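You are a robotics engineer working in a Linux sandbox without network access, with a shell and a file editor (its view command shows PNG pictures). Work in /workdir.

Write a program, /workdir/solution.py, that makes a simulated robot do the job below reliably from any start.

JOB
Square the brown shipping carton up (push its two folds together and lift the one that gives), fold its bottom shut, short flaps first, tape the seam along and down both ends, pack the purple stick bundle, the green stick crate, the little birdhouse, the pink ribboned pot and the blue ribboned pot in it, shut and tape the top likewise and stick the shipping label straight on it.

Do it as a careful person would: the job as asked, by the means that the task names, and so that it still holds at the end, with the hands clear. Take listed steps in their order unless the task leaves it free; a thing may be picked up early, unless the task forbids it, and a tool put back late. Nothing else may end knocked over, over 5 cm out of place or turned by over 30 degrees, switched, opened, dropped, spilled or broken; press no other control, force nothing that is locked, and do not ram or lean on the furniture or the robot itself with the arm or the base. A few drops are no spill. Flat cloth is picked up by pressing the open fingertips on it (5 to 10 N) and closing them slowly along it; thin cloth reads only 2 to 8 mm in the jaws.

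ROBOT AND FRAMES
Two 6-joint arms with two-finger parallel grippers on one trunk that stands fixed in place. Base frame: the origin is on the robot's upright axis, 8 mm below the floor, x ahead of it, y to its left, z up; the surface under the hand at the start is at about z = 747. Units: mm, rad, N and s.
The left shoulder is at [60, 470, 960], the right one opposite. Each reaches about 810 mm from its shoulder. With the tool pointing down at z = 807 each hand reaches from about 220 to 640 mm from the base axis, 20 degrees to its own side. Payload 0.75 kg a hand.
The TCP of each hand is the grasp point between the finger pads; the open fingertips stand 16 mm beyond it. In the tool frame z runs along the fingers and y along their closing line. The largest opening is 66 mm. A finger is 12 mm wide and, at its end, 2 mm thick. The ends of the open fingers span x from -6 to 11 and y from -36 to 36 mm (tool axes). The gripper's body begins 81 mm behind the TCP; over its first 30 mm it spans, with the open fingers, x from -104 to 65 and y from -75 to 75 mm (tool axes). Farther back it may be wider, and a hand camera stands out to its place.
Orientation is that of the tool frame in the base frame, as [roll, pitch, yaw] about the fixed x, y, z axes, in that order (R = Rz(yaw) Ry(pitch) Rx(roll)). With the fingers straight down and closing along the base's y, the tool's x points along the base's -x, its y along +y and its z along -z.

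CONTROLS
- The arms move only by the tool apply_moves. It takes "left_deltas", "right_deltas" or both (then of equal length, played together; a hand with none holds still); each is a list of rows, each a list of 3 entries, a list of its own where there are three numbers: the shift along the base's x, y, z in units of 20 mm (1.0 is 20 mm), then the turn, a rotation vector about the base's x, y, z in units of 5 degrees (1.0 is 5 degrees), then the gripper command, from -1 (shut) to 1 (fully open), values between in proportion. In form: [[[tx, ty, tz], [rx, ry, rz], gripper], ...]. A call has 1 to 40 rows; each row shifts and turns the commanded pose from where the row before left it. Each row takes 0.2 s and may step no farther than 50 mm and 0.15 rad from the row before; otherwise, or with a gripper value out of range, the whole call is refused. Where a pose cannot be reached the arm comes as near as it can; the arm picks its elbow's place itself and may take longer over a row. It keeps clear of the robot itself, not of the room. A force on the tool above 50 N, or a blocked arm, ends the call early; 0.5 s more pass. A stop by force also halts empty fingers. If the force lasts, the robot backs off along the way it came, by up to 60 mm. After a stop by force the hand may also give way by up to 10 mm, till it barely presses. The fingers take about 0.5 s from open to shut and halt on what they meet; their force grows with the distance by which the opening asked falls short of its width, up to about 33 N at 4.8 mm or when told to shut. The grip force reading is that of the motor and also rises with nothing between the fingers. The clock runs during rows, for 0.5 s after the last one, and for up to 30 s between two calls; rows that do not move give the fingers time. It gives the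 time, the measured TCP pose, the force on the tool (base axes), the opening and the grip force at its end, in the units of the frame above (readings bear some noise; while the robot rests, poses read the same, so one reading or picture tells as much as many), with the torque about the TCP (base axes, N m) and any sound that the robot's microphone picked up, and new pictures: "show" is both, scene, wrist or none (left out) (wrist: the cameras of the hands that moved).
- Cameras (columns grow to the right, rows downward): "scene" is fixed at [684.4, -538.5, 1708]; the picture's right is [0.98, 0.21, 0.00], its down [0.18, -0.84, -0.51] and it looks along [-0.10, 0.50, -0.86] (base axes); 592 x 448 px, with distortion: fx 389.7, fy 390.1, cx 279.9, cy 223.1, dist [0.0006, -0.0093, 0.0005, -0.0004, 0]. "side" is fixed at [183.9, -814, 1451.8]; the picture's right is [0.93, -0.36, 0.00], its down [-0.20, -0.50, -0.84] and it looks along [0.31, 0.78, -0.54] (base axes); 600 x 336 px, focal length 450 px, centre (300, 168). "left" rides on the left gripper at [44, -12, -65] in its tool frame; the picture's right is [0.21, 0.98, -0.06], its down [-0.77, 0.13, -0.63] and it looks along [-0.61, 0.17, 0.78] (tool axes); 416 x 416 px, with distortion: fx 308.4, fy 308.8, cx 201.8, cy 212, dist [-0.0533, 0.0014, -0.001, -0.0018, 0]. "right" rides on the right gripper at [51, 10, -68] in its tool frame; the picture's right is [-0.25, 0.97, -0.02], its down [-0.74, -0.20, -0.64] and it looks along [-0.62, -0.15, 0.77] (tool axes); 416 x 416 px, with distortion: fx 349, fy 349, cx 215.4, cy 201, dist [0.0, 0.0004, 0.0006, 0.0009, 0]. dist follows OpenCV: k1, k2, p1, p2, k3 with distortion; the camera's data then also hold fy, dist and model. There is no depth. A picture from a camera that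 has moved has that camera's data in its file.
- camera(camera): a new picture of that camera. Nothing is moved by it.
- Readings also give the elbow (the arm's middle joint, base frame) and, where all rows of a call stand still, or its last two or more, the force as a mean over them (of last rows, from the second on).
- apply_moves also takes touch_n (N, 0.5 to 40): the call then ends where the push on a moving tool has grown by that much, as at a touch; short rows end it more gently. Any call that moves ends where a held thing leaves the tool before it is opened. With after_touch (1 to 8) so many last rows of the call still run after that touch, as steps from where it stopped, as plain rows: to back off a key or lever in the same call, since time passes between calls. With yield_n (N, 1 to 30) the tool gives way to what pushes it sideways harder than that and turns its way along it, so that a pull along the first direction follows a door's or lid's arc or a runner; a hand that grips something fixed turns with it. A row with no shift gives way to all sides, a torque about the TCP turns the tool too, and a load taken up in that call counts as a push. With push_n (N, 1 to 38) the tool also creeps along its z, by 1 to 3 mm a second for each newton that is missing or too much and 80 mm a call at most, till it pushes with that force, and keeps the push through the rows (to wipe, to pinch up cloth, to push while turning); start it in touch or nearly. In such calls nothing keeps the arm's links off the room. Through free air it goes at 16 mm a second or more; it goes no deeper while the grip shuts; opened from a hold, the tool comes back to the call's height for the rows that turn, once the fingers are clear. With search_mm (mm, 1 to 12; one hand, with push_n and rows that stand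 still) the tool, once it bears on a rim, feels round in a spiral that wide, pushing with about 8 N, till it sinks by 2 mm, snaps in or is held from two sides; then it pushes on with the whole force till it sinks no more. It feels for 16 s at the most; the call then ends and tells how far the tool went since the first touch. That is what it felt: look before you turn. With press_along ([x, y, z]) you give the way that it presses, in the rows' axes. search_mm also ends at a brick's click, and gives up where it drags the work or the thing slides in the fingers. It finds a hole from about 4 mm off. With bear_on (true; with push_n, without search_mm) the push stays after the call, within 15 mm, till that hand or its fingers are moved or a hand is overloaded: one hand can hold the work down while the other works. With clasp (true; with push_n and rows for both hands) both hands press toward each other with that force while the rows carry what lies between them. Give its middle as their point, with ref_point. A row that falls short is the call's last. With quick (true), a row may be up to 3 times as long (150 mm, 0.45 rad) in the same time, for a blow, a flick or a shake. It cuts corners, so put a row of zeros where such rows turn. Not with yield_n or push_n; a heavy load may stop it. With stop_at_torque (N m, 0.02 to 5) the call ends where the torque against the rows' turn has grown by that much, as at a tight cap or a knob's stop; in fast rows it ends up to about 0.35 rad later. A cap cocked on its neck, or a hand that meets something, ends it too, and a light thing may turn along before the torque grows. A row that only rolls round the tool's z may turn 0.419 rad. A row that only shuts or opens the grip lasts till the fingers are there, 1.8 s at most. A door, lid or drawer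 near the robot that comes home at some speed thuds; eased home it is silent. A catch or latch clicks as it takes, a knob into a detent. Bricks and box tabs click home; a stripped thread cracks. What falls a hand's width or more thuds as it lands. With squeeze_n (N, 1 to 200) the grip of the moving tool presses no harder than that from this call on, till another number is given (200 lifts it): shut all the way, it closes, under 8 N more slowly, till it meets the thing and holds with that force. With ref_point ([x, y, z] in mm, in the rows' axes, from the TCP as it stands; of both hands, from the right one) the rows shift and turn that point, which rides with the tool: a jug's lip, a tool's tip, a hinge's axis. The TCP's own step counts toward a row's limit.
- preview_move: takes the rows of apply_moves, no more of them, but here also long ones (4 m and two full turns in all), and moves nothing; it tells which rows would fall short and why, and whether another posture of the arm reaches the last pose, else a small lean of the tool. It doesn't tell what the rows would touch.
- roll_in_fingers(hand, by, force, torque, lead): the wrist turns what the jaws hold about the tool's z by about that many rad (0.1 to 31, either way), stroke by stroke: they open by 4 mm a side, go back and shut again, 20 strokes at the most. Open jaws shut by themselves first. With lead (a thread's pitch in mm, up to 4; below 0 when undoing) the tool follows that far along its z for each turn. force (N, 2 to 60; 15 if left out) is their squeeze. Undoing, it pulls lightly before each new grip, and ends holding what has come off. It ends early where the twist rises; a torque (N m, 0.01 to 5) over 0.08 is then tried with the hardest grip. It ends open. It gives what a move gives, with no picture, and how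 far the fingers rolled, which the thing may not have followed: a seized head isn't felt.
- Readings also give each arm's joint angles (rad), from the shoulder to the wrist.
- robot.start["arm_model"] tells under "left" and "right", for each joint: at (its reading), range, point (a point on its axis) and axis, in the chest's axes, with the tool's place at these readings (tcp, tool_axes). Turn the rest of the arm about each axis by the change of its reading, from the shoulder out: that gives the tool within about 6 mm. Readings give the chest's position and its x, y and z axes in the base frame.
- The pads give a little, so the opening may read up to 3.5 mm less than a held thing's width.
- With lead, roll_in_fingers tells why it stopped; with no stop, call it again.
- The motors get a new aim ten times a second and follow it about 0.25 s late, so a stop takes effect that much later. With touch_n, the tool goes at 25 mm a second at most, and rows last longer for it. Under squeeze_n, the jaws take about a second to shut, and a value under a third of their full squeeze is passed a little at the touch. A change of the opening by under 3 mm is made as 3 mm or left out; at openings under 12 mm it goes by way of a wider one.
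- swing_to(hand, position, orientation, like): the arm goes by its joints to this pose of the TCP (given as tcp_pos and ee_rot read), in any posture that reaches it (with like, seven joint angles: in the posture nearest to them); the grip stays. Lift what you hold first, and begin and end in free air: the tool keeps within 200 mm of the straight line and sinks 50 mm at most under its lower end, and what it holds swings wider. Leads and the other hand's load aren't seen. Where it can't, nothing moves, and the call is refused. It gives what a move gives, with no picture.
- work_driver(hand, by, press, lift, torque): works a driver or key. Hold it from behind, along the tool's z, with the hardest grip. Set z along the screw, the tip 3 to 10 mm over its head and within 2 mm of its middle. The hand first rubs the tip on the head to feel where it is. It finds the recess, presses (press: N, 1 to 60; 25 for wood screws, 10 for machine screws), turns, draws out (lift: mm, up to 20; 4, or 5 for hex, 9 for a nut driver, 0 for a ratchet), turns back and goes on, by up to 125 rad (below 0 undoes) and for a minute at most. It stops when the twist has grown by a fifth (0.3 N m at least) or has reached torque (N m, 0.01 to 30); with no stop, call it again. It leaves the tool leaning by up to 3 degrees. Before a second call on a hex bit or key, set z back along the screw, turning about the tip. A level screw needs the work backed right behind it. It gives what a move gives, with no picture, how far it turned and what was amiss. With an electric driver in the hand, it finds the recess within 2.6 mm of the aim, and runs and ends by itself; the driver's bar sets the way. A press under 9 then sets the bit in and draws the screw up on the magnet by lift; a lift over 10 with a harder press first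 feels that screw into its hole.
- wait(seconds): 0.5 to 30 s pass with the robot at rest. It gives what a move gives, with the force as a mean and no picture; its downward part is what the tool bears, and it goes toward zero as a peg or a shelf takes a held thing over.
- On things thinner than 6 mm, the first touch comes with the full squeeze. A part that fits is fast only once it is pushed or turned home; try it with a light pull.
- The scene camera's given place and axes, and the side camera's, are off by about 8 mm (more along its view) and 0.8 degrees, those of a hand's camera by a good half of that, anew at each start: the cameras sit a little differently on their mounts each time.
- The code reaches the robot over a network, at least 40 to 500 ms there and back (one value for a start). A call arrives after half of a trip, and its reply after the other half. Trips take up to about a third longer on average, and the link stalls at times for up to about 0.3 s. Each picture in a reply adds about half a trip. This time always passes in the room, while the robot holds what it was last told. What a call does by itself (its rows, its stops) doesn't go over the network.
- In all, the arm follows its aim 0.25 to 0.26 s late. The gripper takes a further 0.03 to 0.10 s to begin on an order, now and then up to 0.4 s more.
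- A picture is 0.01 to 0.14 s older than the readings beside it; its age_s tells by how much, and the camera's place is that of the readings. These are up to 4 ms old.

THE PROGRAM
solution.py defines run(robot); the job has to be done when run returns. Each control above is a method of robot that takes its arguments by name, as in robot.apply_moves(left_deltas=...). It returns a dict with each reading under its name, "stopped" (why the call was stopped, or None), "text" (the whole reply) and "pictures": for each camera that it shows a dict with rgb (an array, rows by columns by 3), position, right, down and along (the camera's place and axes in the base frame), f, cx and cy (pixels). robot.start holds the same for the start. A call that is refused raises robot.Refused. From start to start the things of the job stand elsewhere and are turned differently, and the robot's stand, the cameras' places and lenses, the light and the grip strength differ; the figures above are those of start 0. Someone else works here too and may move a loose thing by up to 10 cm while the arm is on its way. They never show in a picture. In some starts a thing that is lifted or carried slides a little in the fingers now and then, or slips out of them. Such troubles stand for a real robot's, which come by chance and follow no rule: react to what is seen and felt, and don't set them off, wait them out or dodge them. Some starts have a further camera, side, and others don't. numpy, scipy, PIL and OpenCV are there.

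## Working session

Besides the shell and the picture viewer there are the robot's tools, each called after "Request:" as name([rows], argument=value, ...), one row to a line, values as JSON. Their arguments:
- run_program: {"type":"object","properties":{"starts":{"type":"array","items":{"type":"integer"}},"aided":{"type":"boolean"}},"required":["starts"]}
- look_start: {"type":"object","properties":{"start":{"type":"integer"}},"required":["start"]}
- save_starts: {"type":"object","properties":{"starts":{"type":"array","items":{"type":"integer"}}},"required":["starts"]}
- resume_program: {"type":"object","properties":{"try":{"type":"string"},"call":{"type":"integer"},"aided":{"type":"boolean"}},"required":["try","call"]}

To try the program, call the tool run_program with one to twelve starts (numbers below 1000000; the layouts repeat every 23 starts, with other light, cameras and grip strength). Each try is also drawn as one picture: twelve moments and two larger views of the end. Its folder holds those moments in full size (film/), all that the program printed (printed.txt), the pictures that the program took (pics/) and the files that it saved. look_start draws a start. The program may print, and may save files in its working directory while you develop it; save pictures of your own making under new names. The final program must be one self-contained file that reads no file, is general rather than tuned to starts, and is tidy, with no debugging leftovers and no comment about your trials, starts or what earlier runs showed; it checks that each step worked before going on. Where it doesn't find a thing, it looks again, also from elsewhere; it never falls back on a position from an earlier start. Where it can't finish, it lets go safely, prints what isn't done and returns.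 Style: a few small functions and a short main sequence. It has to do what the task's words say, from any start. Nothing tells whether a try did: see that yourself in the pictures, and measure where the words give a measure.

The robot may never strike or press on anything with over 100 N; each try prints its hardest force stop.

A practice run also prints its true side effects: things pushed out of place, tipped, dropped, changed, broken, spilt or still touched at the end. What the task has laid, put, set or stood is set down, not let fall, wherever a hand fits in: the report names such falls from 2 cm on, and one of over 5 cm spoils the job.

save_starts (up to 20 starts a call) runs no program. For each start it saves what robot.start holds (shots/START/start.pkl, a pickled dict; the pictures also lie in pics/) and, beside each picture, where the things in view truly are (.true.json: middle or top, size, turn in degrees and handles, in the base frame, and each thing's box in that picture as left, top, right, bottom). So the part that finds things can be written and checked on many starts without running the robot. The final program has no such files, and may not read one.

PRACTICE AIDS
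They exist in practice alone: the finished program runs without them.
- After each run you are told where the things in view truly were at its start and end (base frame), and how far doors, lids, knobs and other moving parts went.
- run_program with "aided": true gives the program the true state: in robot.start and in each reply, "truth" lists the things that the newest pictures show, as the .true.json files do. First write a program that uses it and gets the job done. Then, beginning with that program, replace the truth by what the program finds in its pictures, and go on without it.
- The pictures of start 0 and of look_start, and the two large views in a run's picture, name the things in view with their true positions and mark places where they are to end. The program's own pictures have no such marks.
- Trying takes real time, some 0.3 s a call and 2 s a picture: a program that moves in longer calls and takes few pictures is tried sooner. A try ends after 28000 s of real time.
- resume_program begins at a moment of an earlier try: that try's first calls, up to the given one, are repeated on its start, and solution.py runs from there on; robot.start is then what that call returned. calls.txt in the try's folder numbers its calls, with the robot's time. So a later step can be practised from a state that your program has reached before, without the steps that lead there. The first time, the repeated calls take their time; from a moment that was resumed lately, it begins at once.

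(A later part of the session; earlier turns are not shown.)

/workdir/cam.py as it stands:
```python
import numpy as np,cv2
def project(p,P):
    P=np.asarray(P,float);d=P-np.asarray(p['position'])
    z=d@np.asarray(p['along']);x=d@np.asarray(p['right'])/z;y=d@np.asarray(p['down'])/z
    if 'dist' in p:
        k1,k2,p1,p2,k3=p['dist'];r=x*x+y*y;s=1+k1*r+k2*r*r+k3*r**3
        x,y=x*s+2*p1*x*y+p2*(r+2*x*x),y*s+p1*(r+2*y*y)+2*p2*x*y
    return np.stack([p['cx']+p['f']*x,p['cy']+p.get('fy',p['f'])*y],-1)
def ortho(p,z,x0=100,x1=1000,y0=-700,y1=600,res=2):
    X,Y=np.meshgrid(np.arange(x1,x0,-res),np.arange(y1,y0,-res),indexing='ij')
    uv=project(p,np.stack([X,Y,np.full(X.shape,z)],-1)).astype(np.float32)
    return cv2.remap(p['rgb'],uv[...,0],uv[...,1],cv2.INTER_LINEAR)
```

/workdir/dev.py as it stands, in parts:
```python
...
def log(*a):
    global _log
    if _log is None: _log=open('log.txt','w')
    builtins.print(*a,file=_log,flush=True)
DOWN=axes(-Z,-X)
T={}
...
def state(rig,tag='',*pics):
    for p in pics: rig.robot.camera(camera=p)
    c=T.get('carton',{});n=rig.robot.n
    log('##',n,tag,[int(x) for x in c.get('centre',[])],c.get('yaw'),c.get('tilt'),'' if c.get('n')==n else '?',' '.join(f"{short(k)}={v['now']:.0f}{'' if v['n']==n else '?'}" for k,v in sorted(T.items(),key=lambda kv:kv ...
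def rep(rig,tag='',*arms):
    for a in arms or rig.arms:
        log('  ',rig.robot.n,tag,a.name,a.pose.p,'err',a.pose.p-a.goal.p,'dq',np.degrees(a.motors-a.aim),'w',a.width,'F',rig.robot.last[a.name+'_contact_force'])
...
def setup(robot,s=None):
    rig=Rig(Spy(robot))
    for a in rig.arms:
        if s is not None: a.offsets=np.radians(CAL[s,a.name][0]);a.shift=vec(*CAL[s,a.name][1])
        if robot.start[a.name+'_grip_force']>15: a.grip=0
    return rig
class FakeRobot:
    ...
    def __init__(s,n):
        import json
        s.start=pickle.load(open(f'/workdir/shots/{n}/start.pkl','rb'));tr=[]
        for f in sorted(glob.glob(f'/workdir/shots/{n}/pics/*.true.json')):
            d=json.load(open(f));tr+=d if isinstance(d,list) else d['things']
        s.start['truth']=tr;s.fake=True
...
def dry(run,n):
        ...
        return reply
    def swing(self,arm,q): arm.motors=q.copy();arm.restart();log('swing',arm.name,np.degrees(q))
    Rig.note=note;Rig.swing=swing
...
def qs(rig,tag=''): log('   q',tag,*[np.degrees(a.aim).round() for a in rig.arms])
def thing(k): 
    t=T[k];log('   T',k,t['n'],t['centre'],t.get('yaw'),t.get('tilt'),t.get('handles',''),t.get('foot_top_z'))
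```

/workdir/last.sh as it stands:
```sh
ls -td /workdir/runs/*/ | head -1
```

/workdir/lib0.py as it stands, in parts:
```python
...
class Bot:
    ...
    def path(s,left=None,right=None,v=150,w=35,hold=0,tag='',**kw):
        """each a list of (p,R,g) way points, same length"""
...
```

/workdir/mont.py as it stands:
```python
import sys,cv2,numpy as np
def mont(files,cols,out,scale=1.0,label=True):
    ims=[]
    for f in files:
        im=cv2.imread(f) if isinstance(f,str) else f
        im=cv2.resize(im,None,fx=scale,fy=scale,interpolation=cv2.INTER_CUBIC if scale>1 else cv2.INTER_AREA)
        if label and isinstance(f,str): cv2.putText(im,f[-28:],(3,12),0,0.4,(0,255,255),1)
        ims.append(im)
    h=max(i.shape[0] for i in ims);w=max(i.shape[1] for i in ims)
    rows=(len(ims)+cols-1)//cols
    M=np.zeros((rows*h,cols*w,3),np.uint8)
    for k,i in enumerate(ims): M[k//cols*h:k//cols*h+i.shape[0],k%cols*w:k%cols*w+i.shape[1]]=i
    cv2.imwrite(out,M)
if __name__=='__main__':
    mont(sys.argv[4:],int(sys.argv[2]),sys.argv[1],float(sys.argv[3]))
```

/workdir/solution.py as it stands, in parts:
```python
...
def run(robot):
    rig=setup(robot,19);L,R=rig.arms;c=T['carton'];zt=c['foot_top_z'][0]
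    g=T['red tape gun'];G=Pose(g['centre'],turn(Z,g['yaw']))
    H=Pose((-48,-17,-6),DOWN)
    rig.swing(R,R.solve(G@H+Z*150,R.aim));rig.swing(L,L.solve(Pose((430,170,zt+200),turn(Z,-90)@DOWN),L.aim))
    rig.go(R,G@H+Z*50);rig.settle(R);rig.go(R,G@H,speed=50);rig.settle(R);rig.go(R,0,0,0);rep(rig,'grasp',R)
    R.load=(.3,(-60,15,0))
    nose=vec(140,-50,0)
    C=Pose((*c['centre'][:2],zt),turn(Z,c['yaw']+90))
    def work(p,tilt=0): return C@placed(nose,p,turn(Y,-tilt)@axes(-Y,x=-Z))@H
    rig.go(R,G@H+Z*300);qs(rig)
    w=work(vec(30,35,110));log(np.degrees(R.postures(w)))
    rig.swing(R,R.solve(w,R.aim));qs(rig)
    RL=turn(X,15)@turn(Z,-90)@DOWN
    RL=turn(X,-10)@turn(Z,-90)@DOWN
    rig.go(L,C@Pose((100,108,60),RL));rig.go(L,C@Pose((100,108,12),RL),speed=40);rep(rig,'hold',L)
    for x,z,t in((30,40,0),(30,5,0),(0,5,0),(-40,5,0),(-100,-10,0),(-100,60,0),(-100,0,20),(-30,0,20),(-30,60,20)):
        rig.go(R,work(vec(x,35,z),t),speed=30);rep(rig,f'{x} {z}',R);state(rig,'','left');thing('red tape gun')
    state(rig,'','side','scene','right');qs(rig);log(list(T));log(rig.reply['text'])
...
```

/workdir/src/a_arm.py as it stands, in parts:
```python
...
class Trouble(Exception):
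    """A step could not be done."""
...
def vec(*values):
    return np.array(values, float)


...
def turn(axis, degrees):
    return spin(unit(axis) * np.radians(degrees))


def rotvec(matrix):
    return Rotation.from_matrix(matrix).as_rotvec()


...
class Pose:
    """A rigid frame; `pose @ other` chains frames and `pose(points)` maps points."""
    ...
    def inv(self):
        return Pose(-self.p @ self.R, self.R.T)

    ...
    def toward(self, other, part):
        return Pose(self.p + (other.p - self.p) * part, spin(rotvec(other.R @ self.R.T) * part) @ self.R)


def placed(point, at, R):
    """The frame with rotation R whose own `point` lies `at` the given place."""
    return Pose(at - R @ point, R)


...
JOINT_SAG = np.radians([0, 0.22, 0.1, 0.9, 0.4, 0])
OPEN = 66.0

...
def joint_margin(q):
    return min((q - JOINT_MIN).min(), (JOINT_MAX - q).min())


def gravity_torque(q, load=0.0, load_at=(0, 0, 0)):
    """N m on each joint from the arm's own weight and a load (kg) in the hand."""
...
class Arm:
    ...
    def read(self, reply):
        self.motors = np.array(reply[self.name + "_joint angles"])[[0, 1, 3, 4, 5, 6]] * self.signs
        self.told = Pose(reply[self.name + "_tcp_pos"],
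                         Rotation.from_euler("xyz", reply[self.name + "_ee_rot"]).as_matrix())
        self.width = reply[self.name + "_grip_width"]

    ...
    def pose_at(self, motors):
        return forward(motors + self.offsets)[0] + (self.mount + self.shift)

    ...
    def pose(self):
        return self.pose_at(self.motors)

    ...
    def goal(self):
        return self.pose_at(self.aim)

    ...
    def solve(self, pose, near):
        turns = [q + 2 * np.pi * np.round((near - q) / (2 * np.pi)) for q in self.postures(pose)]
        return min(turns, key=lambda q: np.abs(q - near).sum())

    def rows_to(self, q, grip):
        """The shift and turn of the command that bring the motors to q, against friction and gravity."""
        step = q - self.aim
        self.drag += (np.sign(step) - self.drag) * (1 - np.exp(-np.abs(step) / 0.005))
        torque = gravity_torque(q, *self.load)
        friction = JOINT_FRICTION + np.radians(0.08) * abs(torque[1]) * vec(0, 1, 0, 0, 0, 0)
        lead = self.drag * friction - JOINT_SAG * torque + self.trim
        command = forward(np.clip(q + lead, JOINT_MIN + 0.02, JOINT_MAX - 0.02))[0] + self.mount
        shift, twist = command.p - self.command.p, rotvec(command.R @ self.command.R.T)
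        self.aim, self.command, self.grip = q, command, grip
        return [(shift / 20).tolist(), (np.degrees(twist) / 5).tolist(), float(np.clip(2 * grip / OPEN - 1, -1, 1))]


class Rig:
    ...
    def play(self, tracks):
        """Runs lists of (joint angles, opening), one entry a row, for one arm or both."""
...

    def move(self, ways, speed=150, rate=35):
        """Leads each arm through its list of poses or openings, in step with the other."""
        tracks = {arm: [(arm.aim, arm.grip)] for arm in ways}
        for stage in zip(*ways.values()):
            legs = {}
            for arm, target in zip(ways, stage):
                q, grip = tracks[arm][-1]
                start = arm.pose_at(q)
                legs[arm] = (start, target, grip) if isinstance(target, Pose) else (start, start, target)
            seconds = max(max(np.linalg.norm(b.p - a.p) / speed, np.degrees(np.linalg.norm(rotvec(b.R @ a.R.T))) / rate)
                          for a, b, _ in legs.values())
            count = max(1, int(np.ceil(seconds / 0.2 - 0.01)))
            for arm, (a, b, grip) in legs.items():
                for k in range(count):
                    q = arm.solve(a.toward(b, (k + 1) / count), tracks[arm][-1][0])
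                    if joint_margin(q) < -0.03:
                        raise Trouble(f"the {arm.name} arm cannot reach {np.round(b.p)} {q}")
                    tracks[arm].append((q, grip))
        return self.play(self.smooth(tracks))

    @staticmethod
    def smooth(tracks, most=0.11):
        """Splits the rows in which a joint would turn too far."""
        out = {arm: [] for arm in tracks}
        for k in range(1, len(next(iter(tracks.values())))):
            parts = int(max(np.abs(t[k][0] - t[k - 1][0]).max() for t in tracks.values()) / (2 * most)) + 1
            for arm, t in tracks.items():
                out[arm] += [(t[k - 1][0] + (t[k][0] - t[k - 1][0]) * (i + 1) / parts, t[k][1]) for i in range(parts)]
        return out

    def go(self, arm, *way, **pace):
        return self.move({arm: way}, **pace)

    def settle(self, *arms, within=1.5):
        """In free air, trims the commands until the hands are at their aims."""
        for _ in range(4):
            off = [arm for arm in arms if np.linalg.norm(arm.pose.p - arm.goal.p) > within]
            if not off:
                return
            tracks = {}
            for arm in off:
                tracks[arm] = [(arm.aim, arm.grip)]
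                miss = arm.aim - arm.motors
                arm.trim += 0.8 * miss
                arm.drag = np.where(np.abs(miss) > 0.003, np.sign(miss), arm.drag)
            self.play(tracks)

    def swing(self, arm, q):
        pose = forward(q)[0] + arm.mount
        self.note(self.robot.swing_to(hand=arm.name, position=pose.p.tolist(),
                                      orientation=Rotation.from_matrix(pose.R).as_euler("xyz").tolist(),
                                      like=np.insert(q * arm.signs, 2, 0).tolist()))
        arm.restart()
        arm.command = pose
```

View /workdir/tmp/m.png

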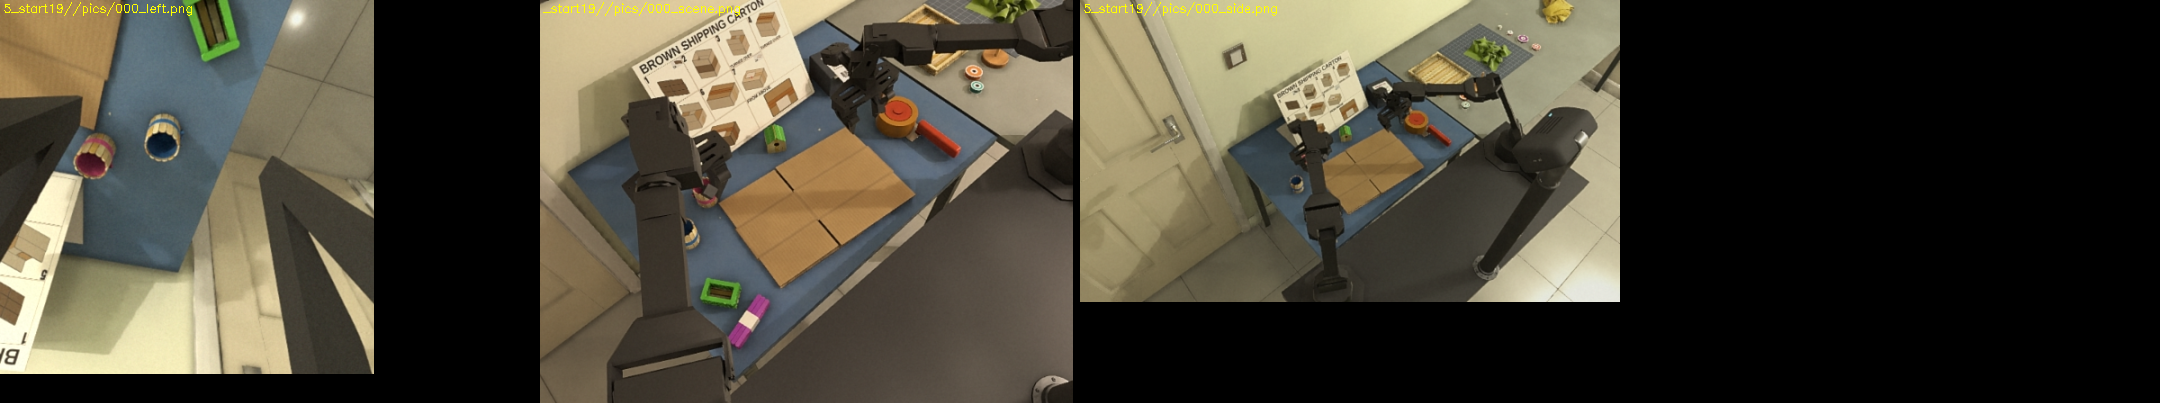

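```bash
cd /workdir && python3 - <<'E'
s=open('src/a_arm.py').read()
a=s.index("    def move(self, ways");b=s.index("    @staticmethod\n    def smooth")
s=s[:a]+'''    def move(self, ways, speed=150, rate=35):
        """Leads each arm through its list of poses, joint angles or openings, in step with the other."""
        tracks = {arm: [(arm.aim, arm.grip)] for arm in ways}
        for stage in zip(*ways.values()):
            seconds = max(arm.seconds(tracks[arm][-1][0], to, speed, rate) for arm, to in zip(ways, stage))
            for arm, to in zip(ways, stage):
                tracks[arm] += arm.leg(*tracks[arm][-1], to, max(1, int(np.ceil(seconds / ROW_SECONDS - 0.01))))
        return self.play(self.smooth(tracks))

'''+s[b:]
s=s.replace('''    def rows_to(self''','''    def seconds(self, q, to, speed, rate):
        if np.isscalar(to):
            return 0
        a, b = self.pose_at(q), to if isinstance(to, Pose) else self.pose_at(to)
        angle = np.linalg.norm(rotvec(b.R @ a.R.T)) if isinstance(to, Pose) else np.linalg.norm(to - q)
        return max(np.linalg.norm(b.p - a.p) / speed, np.degrees(angle) / rate)

    def leg(self, q, grip, to, count):
        """So many rows from q to a pose (in a straight line), to joint angles or to an opening."""
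        parts = np.arange(1, count + 1) / count
        if np.isscalar(to):
            return [(q, to)] * count
        if not isinstance(to, Pose):
            return [(q + (to - q) * part, grip) for part in parts]
        start, rows = self.pose_at(q), []
        for part in parts:
            q = self.solve(start.toward(to, part), q)
            if joint_margin(q) < -0.03:
                raise Trouble(f"the {self.name} arm cannot reach {np.round(to.p)} {np.degrees(q)}")
            rows.append((q, grip))
        return rows

    def rows_to(self''')
s=s.replace("OPEN = 66.0","OPEN, ROW_SECONDS = 66.0, 0.2")
open('src/a_arm.py','w').write(s)
s=open('solution.py').read()
s=s.replace("rig.swing(R,R.solve(w,R.aim));qs(rig)","rig.go(R,R.solve(w,R.aim));qs(rig)")
s=s.replace("Pose((430,170,zt+200),turn(Z,-90)@DOWN)","Pose((430,300,zt+150),turn(X,-10)@turn(Z,-90)@DOWN)")
s=s.replace("    rig.go(L,C@Pose((100,108,60),RL));rig.go(L,C@Pose((100,108,12),RL),speed=40);rep(rig,'hold',L)\n","")
open('solution.py','w').write(s)
E
python3 solution.py | tail -1 | cut -c1-100
```

```text
(no output)
```

Request:
run_program(starts=[19], aided=true)

```text
start 19: the program ran to its end; ended at 46 s after 36 calls; force stops 0; side effects: pc gun is still touched; picture: runs/016_start19/film.png
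truly, at the start (base frame, mm): brown shipping carton middle [426.0, 81.0, 737.0], turned -95.0 degrees; purple stick bundle middle [285.0, 307.0, 747.0], turned -72.0 degrees; brown shipping carton inside top [381.0, 85.0, 824.0], turned -95.0 degrees; green stick crate middle [371.0, 316.0, 751.0], turned -141.0 degrees; little birdhouse middle [620.0, -34.0, 766.0], turned -118.0 degrees; pink ribboned pot middle [599.0, 199.0, 766.0], turned 133.0 degrees; blue ribboned pot middle [535.0, 296.0, 766.0], turned -168.0 degrees; shipping label middle [673.0, -326.0, 811.0], turned -99.0 degrees; brown shipping carton back wall middle [411.0, -88.0, 747.0], turned to 178.0 degrees (shut 90.0, open 0.0); brown shipping carton back bottom flap middle [318.0, -80.0, 747.0], turned to 0.0 degrees (shut 90.0, open 0.0); brown shipping carton back top flap middle [505.0, -96.0, 747.0], turned to 0.0 degrees (shut 90.0, open 0.0); red tape gun middle [426.0, -342.0, 764.0], turned 0.0 degrees; brown shipping carton front bottom flap middle [332.0, 89.0, 737.0], turned to 0.0 degrees (shut 90.0, open 0.0); brown shipping carton front top flap middle [519.0, 74.0, 737.0], turned to 0.0 degrees (shut 90.0, open 0.0); brown shipping carton left wall middle [428.0, 116.0, 744.0], turned to 2.0 degrees (shut 90.0, open 0.0); brown shipping carton left bottom flap middle [339.0, 124.0, 744.0], turned to 0.0 degrees (shut 90.0, open 0.0)
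truly, at the end (base frame, mm): brown shipping carton middle [426.0, 81.0, 737.0], turned -95.0 degrees; purple stick bundle middle [285.0, 307.0, 747.0], turned -72.0 degrees; brown shipping carton inside top [381.0, 85.0, 824.0], turned -95.0 degrees; green stick crate middle [371.0, 316.0, 751.0], turned -141.0 degrees; little birdhouse middle [620.0, -34.0, 766.0], turned -118.0 degrees; pink ribboned pot middle [599.0, 199.0, 766.0], turned 133.0 degrees; blue ribboned pot middle [535.0, 296.0, 766.0], turned -168.0 degrees; shipping label middle [673.0, -326.0, 811.0], turned -99.0 degrees; red tape gun middle [394.0, 120.0, 945.0], turned -5.0 degrees; brown shipping carton left wall middle [428.0, 116.0, 744.0], turned to 2.0 degrees (shut 90.0, open 0.0); brown shipping carton left bottom flap middle [339.0, 124.0, 744.0], turned to 0.3 degrees (shut 90.0, open 0.0); brown shipping carton front bottom flap middle [332.0, 89.0, 737.0], turned to 0.0 degrees (shut 90.0, open 0.0); brown shipping carton left top flap middle [518.0, 109.0, 744.0], turned to 0.0 degrees (shut 90.0, open 0.0); brown shipping carton front top flap middle [519.0, 74.0, 737.0], turned to -0.0 degrees (shut 90.0, open 0.0); brown shipping carton back bottom flap middle [318.0, -80.0, 747.0], turned to 0.0 degrees (shut 90.0, open 0.0); brown shipping carton back wall middle [411.0, -88.0, 747.0], turned to 178.0 degrees (shut 90.0, open 0.0)
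truly, parts that move: brown shipping carton back wall turns from 90 (shut) to 0 (open) degrees: 178 at the start, 178 to 178 on the way, 178 at the end; brown shipping carton back bottom flap turns from 90 (shut) to 0 (open) degrees: 0 at the start, 0 to 0 on the way, 0 at the end; brown shipping carton back top flap turns from 90 (shut) to 0 (open) degrees: 0 at the start, 0 to 0 on the way, 0 at the end; brown shipping carton front bottom flap turns from 90 (shut) to 0 (open) degrees: 0 at the start, 0 to 0 on the way, 0 at the end; brown shipping carton front top flap turns from 90 (shut) to 0 (open) degrees: 0 at the start, 0 to 0 on the way, -0 at the end; brown shipping carton left wall turns from 90 (shut) to 0 (open) degrees: 2 at the start, 2 to 2 on the way, 2 at the end; brown shipping carton left bottom flap turns from 90 (shut) to 0 (open) degrees: 0 at the start, 0 to 0.4 on the way, 0.3 at the end; brown shipping carton left top flap turns from 90 (shut) to 0 (open) degrees: 0 at the start, 0 to 0 on the way, 0 at the end
```

```bash
cd /workdir && d=$(sh last.sh); cat $d/log.txt | cut -c1-150; python3 mont.py tmp/m.png 5 0.8 $(ls $d/pics/*left.png | tail -9)
```

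```text
   13 grasp right [ 383.2 -358.2  759.1] err [5.2 0.8 1.1] dq [ 0.   0.1 -0.6 -0.7 -0.2  1.1] w 21.8 F [-2.8, -0.6, 2.8]
   q  [-21.  16. 105.  -9.  58.  73.] [19. -5. 96.  1. 88. 18.]
[[  43.    51.5   51.   104.1   42.2   71. ]
 [  43.    51.5   51.   -75.9  -44.4 -109. ]]
   q  [-21.  16. 105.  -9.  58.  73.] [ 43.  52.  51. 104.  42.  71.]
   16 30 40 right [488.2 119.  964.3] err [-4.1  2.6  1.3] dq [ 0.3 -0.1  0.   0.2  0.2  0.4] w 21.8 F [1.6, 1.1, 2.6]
## 17  [426, 81, 737] -95.0 0  bbf=0? fbf=0 lbf=0 btf=0 ftf=0 ltf=0 bw=178 lw=2
   T red tape gun 17 [503.0, 114.0, 920.0] 122.0 91 [[487.0, 114.0, 1014.0]] [766.0, 1075.0]
   18 30 5 right [488.9 119.7 942.8] err [-3.4  3.4 14.8] dq [ 0.3 -0.9 -0.3  0.2  0.3  1.6] w 21.8 F [-14.5, -14.5, 7.0]
## 19  [426, 81, 737] -95.0 0  bbf=0? fbf=0 lbf=0 btf=0 ftf=0 ltf=0 bw=178 lw=2
   T red tape gun 19 [504.0, 116.0, 899.0] 115.0 92 [[488.0, 114.0, 993.0]] [743.0, 1054.0]
   20 0 5 right [461.  120.8 943.5] err [-1.4  1.9 15.5] dq [ 0.2 -1.  -0.2  0.5  0.3  0.7] w 21.8 F [17.6, 16.3, -7.5]
## 21  [426, 81, 737] -95.0 0  bbf=0? fbf=0 lbf=0 btf=0 ftf=0 ltf=0 bw=178 lw=2
   T red tape gun 21 [476.0, 117.0, 900.0] 96.0 92 [[459.0, 115.0, 993.0]] [745.0, 1054.0]
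   22 -40 5 right [420.8 125.1 942.5] err [-1.8  2.7 14.5] dq [ 0.3 -0.9 -0.3  0.6  0.4  0.5] w 21.8 F [14.9, 16.4, -7.5]
## 23  [426, 81, 737] -95.0 0  bbf=0 fbf=0 lbf=0 btf=0? ftf=0 ltf=0 bw=178 lw=2
   T red tape gun 23 [436.0, 121.0, 900.0] 91.0 92 [[419.0, 119.0, 993.0]] [745.0, 1054.0]
   24 -100 -10 right [364.  130.5 943.1] err [ 1.2  2.8 30.1] dq [ 0.1 -2.  -0.5  0.7  0.6  1.3] w 21.8 F [9.7, 13.2, -1.4]
## 25  [426, 81, 737] -95.0 0  bbf=0 fbf=-0 lbf=0 btf=0? ftf=0 ltf=0 bw=178 lw=2
   T red tape gun 25 [379.0, 127.0, 899.0] 94.0 94 [[362.0, 123.0, 992.0]] [743.0, 1055.0]
   26 -100 60 right [359.8 129.1 980.8] err [-3.1  1.4 -2.2] dq [ 0.3  0.   0.1 -0.1 -0.4  0.6] w 21.8 F [5.2, 6.8, -14.3]
## 27  [426, 81, 737] -95.0 0  bbf=0 fbf=-0 lbf=0 btf=0? ftf=0 ltf=0 bw=178 lw=2
   T red tape gun 27 [374.0, 124.0, 937.0] 161.0 90 [[358.0, 125.0, 1031.0]] [783.0, 1092.0]
   28 -100 0 right [294.3 136.8 942.6] err [-2.5  3.4 19.6] dq [ 0.3 -1.4 -0.4  0.1  0.2  0.4] w 21.8 F [2.1, 2.3, 9.0]
## 29  [426, 81, 737] -95.0 0  bbf=0 fbf=-0 lbf=0 btf=0? ftf=0 ltf=0 bw=178 lw=2
   T red tape gun 29 [324.0, 132.0, 908.0] 3.0 93 [[275.0, 132.0, 990.0]] [741.0, 1075.0]
   30 -30 0 right [363.8 130.5 943.4] err [-2.7  3.1 20.5] dq [ 0.4 -1.5 -0.3  0.3  0.3  0.7] w 21.8 F [-9.1, -12.0, 8.9]
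## 31  [426, 81, 737] -95.0 0  bbf=0 fbf=0 lbf=0 btf=0? ftf=0 ltf=0 bw=178 lw=2
   T red tape gun 31 [393.0, 126.0, 908.0] 2.0 92 [[345.0, 126.0, 990.0]] [742.0, 1075.0]
   32 -30 60 right [365.8 126.7 981.3] err [-0.7 -0.7 -1.7] dq [-0.  -0.1  0.2 -0.7 -0.2  1.4] w 21.8 F [2.5, 4.0, -13.4]
## 33  [426, 81, 737] -95.0 0  bbf=0 fbf=0 lbf=0 btf=0? ftf=-0 ltf=0 bw=178 lw=2
   T red tape gun 33 [394.0, 120.0, 945.0] -5.0 90 [[348.0, 124.0, 1028.0]] [780.0, 1111.0]
## 36  [426, 81, 737] -95.0 0  bbf=0 fbf=0 lbf=0 btf=0? ftf=-0 ltf=0 bw=178 lw=2
   q  [-21.  16. 105.  -9.  58.  73.] [ 54.  40.  84. 133.  43.  17.]
['carton', 'purple stick bundle', 'inside', 'green stick crate', 'little birdhouse', 'pink ribboned pot', 'blue ribboned pot', 'shipping label', 'back
clock: 45.6
left_tcp_pos: [425.9, 302.0, 878.7]
left_ee_rot: [-3.112, 0.135, 1.585]
left_contact_force: [2.6, -1.4, 6.0]
left_wrist_torque: [0.18, 0.37, -0.06]
left_grip_width: 66.0
left_grip_force: 0.0
left_joint angles: [0.363, 0.281, 0.0, 1.833, 0.161, 1.011, -1.279]
left_elbow: [190.9, 420.2, 1232.0]
right_tcp_pos: [367.9, 123.4, 979.9]
right_ee_rot: [1.646, -1.234, 2.963]
right_contact_force: [2.5, 4.0, -13.4]
right_wrist_torque: [0.34, 0.18, 0.18]
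right_grip_width: 21.8
right_grip_force: 21.1
right_joint angles: [0.942, 0.698, 0.0, 1.461, 2.318, 0.747, 0.319]
right_elbow: [199.8, -276.9, 1151.0]
right joints allow a turn about the tool's z of: [2.618, -3.316]
chest position: [0.1, -0.0, 960.0]
chest axes: [[1.0, 0.0, -0.0001], [0.0, 1.0, 0.0], [0.0001, 0.0, 1.0]]
```

View /workdir/tmp/m.png

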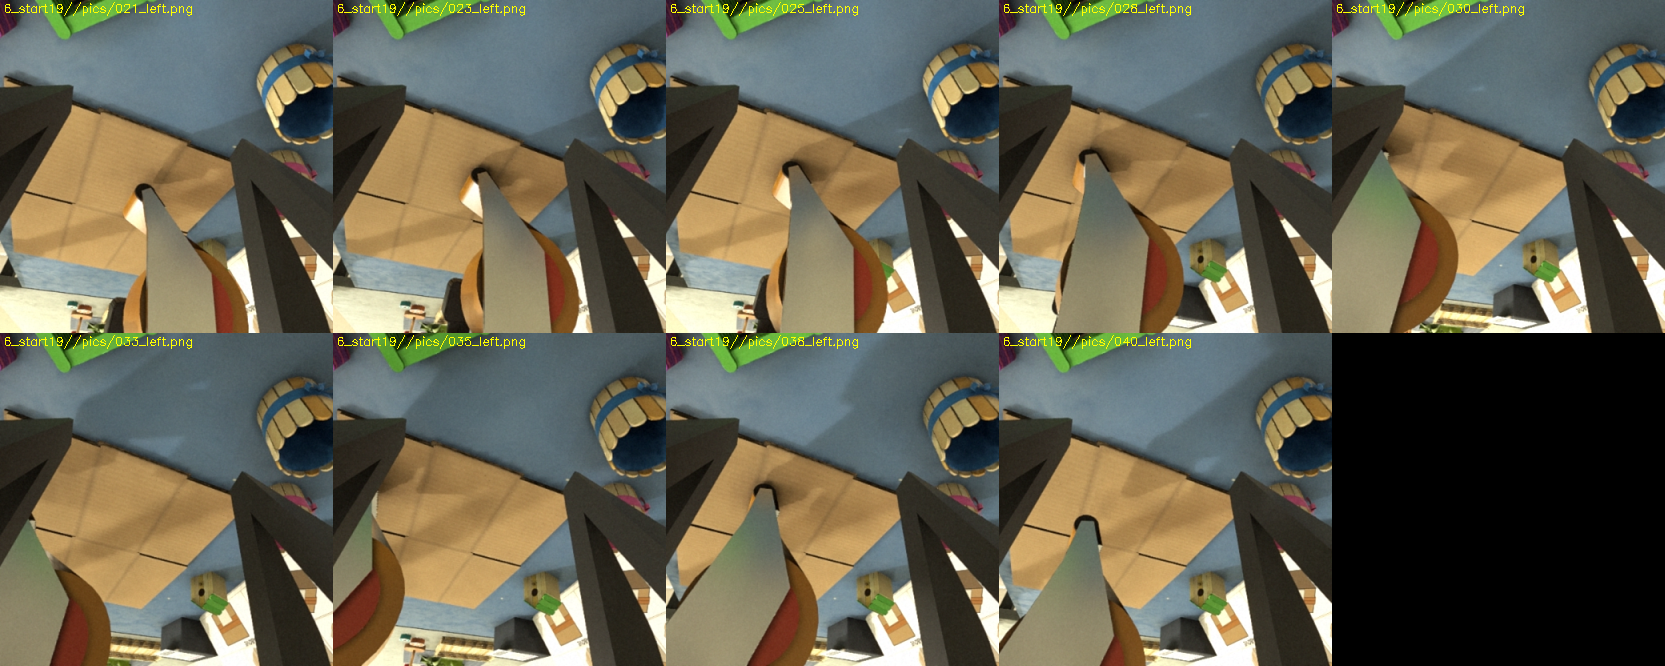

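```bash
cd /workdir && cat > an8.py <<'E'
import sys,pickle,json,glob,numpy as np,cv2
from cam import *
from mont import mont
ims=[]
for n in range(23):
    s=pickle.load(open(f'shots/{n}/start.pkl','rb'));T={}
    for f in glob.glob(f'shots/{n}/pics/*.true.json'):
        d=json.load(open(f))
        for x in (d if isinstance(d,list) else d['things']): T[x['name'].replace('brown shipping carton ','').replace('brown shipping ','')]=x
    c=T['carton'];zt=c['foot_top_z'][0];res=3.4
    im=ortho(s['pictures']['scene'],zt,80,880,-600,560,res)[...,::-1].copy()
    px=lambda P:np.stack([(560-P[:,1])/res,(880-P[:,0])/res],1).round().astype(np.int32)
    def box(ctr,yaw,x0,x1,y0,y1,col):
        a=np.radians(yaw);R=np.array([[np.cos(a),-np.sin(a)],[np.sin(a),np.cos(a)]])
        cv2.polylines(im,[px(np.array([[x0,y0],[x1,y0],[x1,y1],[x0,y1]])@R.T+ctr[:2])],True,col,1)
    box(c['centre'],c['yaw']+90,-136,136,-291,121,(255,255,255))
    for k,t in T.items():
        if any(w in k for w in('stick','pot','birdh','gun','label')) and 'size' in t: w,h=t['size'][:2];box(t['centre'],t['yaw'],-w/2,w/2,-h/2,h/2,(0,255,255))
    for x in(200,400,600): cv2.circle(im,tuple(px(np.array([[x,0]]))[0]),2,(0,0,255),-1)
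    cv2.putText(im,f"{n} {c['centre'][:2]} {c['yaw']+90}",(3,12),0,.4,(0,0,255),1);ims.append(im)
mont(ims,5,'tmp/m.png')
E
python3 an8.py
```

```text
Traceback (most recent call last):
  File "/workdir/an8.py", line 10, in <module>
    c=T['carton'];zt=c['foot_top_z'][0];res=3.4
      ~^^^^^^^^^^
KeyError: 'carton'
```

View /workdir/tmp/m.png

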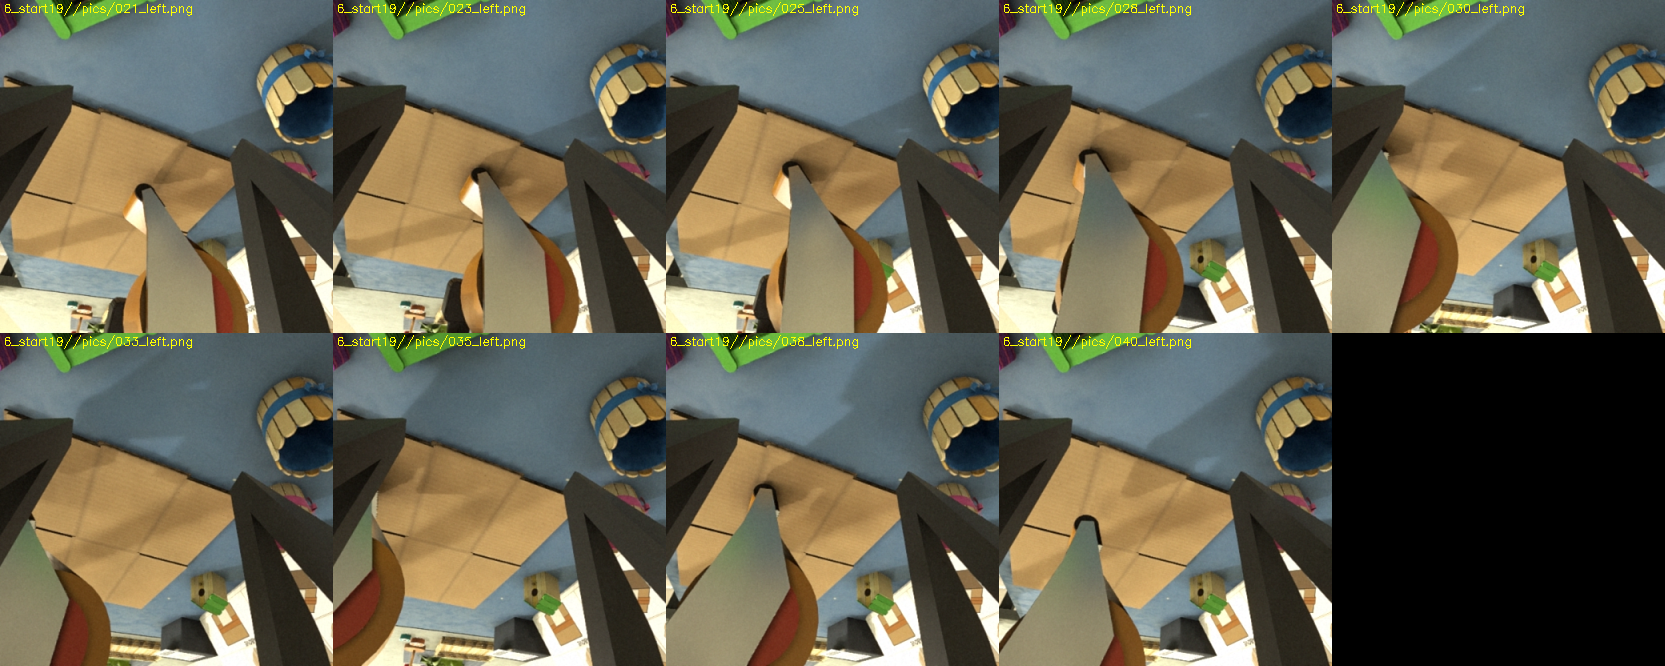

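```bash
cd /workdir && cat an3.py | head -30; python3 - <<'E'
s=open('/workdir/an8.py').read()
s=s.replace("    c=T['carton'];","""    if 'carton' not in T:
        w=T['left wall'] if 'left wall' in T else T['back wall'];a=-np.array(w['axis']);yaw=np.degrees(np.arctan2(a[1],a[0]));b=np.array([-a[1],a[0],0])
        ctr=np.array(w['centre'])+(-35*b-[0,0,9] if 'left wall' in T else 170*b-[0,0,12]);T['carton']=dict(centre=ctr.round().tolist(),yaw=round(yaw)-90,foot_top_z=[ctr[2]])
    c=T['carton'];""")
open('/workdir/an8.py','w').write(s)
E
python3 an8.py
```

```text
from an1 import *
from cam import *
from mont import mont
def carton_frame(T):
    # least squares over parts: local (a along top flaps, b to the left), origin front wall middle on table
    loc={'brown shipping carton':(0,0),'back wall':(0,-170),'back bottom flap':(-93.7,-170),'back top flap':(93.7,-170),'front bottom flap':(-93.7,0),'front top flap':(93.7,0),'left wall':(0,35),'left bottom flap':(-90,35),'left top flap':(90,35),'right wall':(0,-205),'right bottom flap':(-90,-205),'right top flap':(90,-205)}
    a=np.array([complex(*loc[k]) for k in loc if k in T]);w=np.array([complex(*T[k]['centre'][:2]) for k in loc if k in T])
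    r=np.sum((w-w.mean())*np.conj(a-a.mean()));r/=abs(r);o=w.mean()-r*a.mean()
    return A(o.real,o.imag,T['brown shipping carton']['foot_top_z'][0]),Rz(np.angle(r)),abs(w-o-r*a).max()
if __name__=='__main__':
  ims=[]
  for s in(19,5,3):
    d=pickle.load(open(f'runs/005_start{s}/id.pkl','rb'));O,R,e=carton_frame(d['T']);print(O,e)
    out=np.array([(-136,120,8),(136,120,8),(136,-50,14),(136,-290,14),(-136,-290,14),(-136,-50,14)])@R.T+O
    for x in d['P'][2::12]:
        im=x['pic']['rgb'][...,::-1].copy();cv2.polylines(im,[project(x['pic'],out).astype(np.int32)],True,(0,255,0));ims.append(im)
  mont(ims,4,'tmp/a.png')
```

View /workdir/tmp/m.png

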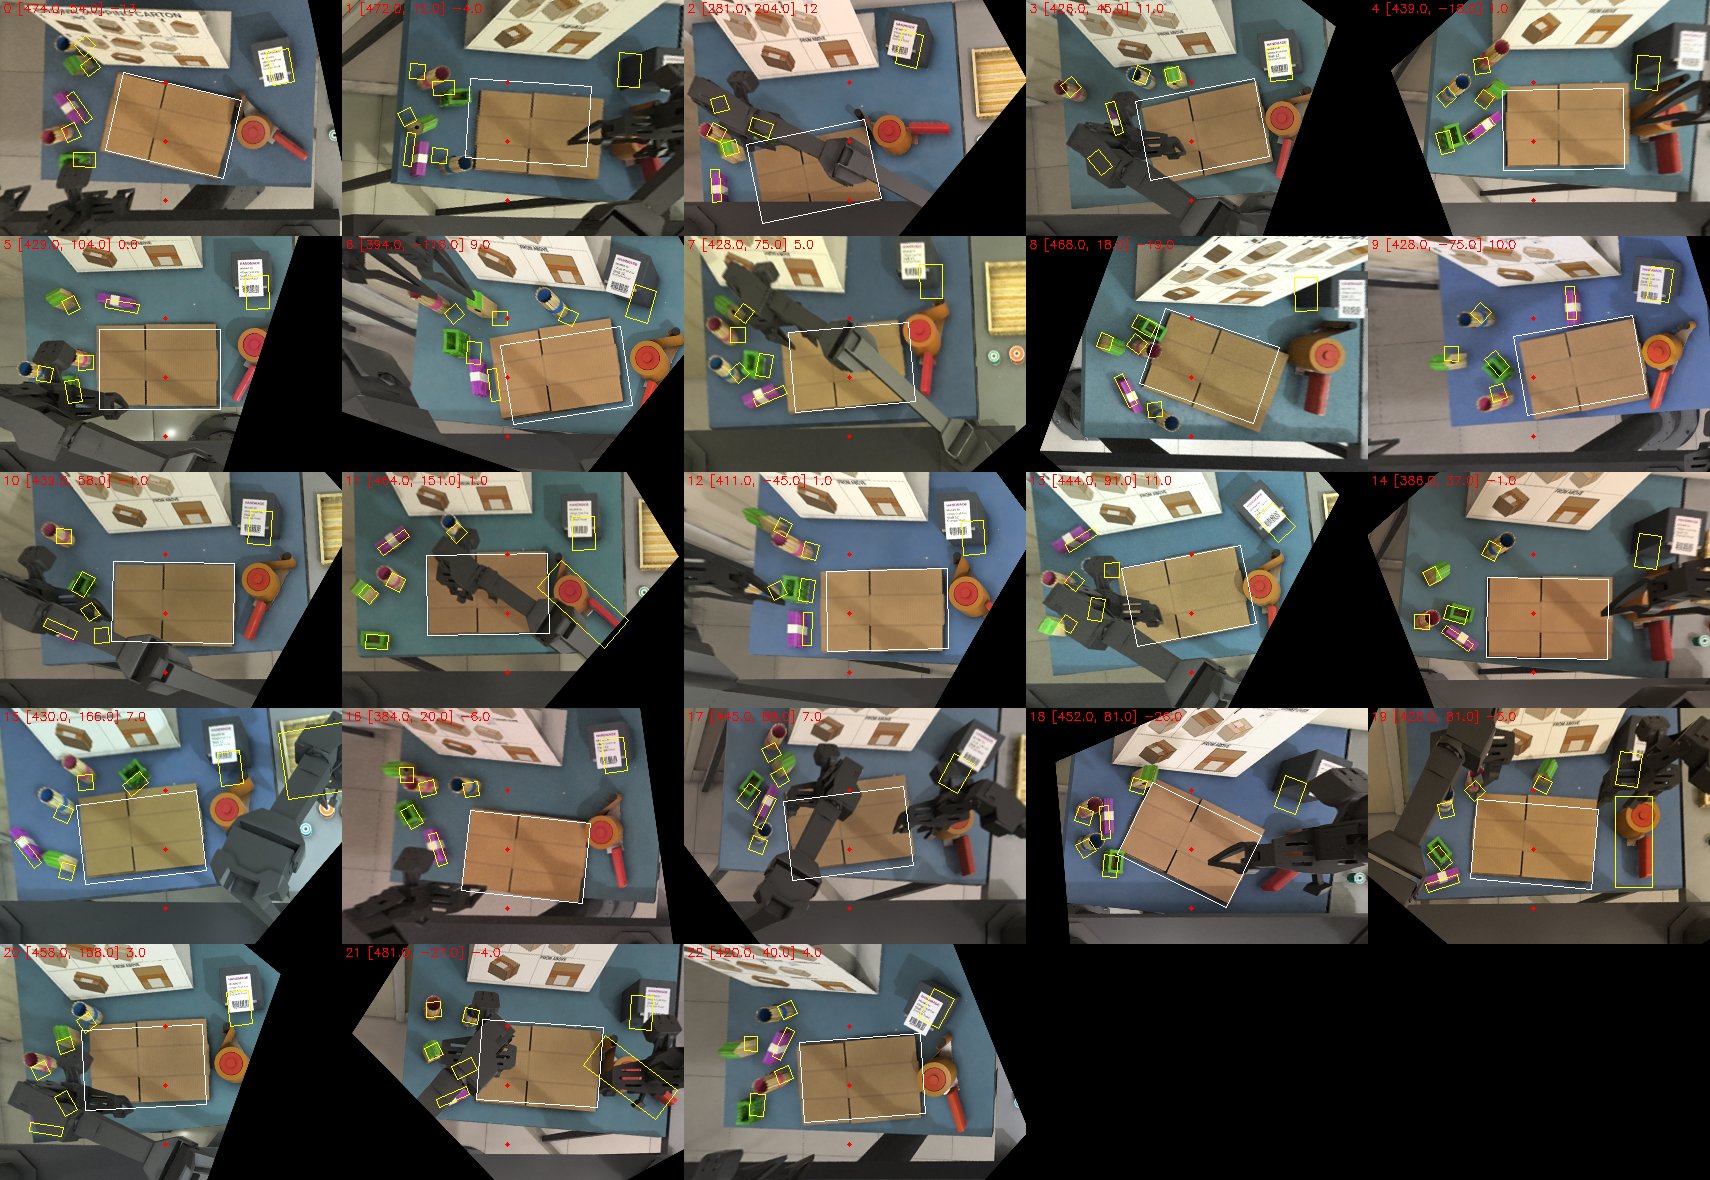

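```bash
cd /workdir && python3 - <<'E'
s=open('src/a_arm.py').read()
a=s.index("    def settle(");b=s.index("    def swing(")
s=s[:a]+'''    def settle(self, *arms, within=1.5):
        """In free air, trims the commands until the hands are at their aims."""
        for _ in range(4):
            off = [arm for arm in arms if np.linalg.norm(arm.pose.p - arm.goal.p) > within]
            if not off:
                return
            for arm in off:
                arm.correct()
            self.play({arm: [(arm.aim, arm.grip)] for arm in off})

'''+s[b:]
s=s.replace('''    def rows_to(self''','''    def correct(self):
        """A joint that fell short gets more lead; one that went too far is led the other way."""
        miss = self.aim - self.motors
        way = np.sign(miss) * (np.abs(miss) > 0.0015)
        self.trim += miss * (way * self.drag > 0.7)
        self.drag = np.where(way, way, self.drag)

    def rows_to(self''')
s=s.replace('''        torque = gravity_torque(q, *self.load)
''','''        self.trim *= np.exp(-np.abs(step).max() / 0.5)
        torque = gravity_torque(q, *self.load)
''')
open('src/a_arm.py','w').write(s)
E
cat > ex1.py <<'E'
from dev import *
TIP=vec(0,0,16);HOOK=vec(0,-33,16)
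def lean(side,deg): return turn(X,-side*deg)@DOWN
def square(rig,F,K):
    L,R=rig.arms
    pl=F@placed(TIP,vec(0,129,0),lean(1,27));pr=F@placed(HOOK,vec(0,-299,0),lean(-1,19))
    rig.swing(L,L.solve(pl+Z*200,L.aim));rig.swing(R,R.solve(pr+Z*200,R.aim));rig.go(L,0)
    rig.move({L:[pl+Z*60,pl+Z*25],R:[pr+Z*60,pr+Z*25]});rig.settle(L,R)
    rig.move({L:[pl],R:[pr+-Z*3]},speed=30);rep(rig,'table')
    dl,dr=L.pose.p[2]-pl.p[2],R.pose.p[2]-pr.p[2];log('tip offsets',dl,dr)
    L.shift[2]-=dl;R.shift[2]-=dr
    rig.move({L:[pl+Z*15,pl+Z*2],R:[pr+Z*20,pr+Z*8.5]},speed=30);rig.settle(L,R,within=.8);rep(rig,'ready')
    shift=(F.inv@K).p[1]
    def at(d,th,ll,lr):
        t=np.radians(th);s=shift*(1-np.cos(t))
        return F@placed(TIP,vec(0,129-d+s,2+min(th,30)*.12),lean(1,ll)),F@placed(HOOK,vec(0,-128+d+s-171*np.cos(t),2.5+171*np.sin(t)),lean(-1,lr))
    w=[at(*a) for a in((16,2,27,19),(22,5,27,19),(24,9,27,19),(24,14,27,19),(22,22,27,19),(20,40,27,19),(16,60,30,19),(12,75,38,22),(7,90,45,26))]
    rig.move({L:[a for a,b in w],R:[b for a,b in w]},speed=40);state(rig,'squared','side');rep(rig)
def stand(rig,K,S):
    L,R=rig.arms
    rig.go(R,K@placed(HOOK,vec(0,-124,145),lean(-1,35)),K@placed(HOOK,vec(0,-124,140),lean(-1,27)),speed=40);state(rig,'corner','side');rep(rig)
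    left=lambda y,g=0:placed(TIP,vec(0,y,52),turn(Z,g)@lean(1,90))
    right=lambda y,l=90,g=0:placed(HOOK,vec(0,-y,52),turn(Z,-g)@lean(-1,l))
    M=K+Z*88.5
    rig.go(L,K@placed(TIP,vec(0,145,25),lean(1,45)),K@placed(TIP,vec(0,145,110),lean(1,60)),50,M@left(145));state(rig,'left away','side')
    rig.go(L,M@left(124),speed=40);rig.move({L:[M@left(112)],R:[M@right(114,40)]},speed=40);state(rig,'clasp','side');rep(rig)
    rig.go(R,M@right(114,65),M@right(114));state(rig,'clasp2','side');rep(rig);qs(rig)
    up=M+Z*140;top=S@Pose((0,0,228),turn(Y,90))
    way=[(up,0)]+[(up.toward(top,k/9),30*k/9) for k in range(1,10)]+[(S@Pose((0,0,137),turn(Y,90)),30)]
    rig.move({L:[m@left(112,g) for m,g in way],R:[m@right(114,90,g) for m,g in way]},speed=70,rate=25);state(rig,'stood','side','scene');rep(rig);qs(rig)
    m=way[-1][0]
    for y in(124,135,150,175):
        rig.move({L:[m@left(y,30)],R:[m@right(y,90,30)]},speed=30);state(rig,f'rel {y}','side')
    rig.move({L:[m@left(175,30)+Z*200],R:[m@right(175,90,30)+Z*200]});state(rig,'free','side','scene')
E
cat > solution.py <<'E'
import sys; sys.path.insert(0,'/workdir')
from ex1 import *
def run(robot):
    rig=setup(robot,19);L,R=rig.arms;c=T['carton'];zt=c['foot_top_z'][0]
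    F=Pose((*c['centre'][:2],zt),turn(Z,c['yaw']+90));K=F@Pose((0,-85,0))
    square(rig,F,K);stand(rig,K,Pose(K.p))
if __name__=='__main__': dry(run,19)
E
cat > show.sh <<'E'
d=$(sh last.sh); sed 's/[bflr][bt]f=-\?0?\? //g; s/ dq \[[^]]*\]//' $d/log.txt | cut -c1-170; cp $d/film.png tmp/m.png
E
python3 solution.py | grep '   q'
```

```text
   q  [ -21.   46.  103. -102.   83.   57.] [ 23.  34. 119. 116.  77. -67.]
   q  [-24.  35.  96. -77.  55. -62.] [20. 38. 90. 76. 56. 62.]
```

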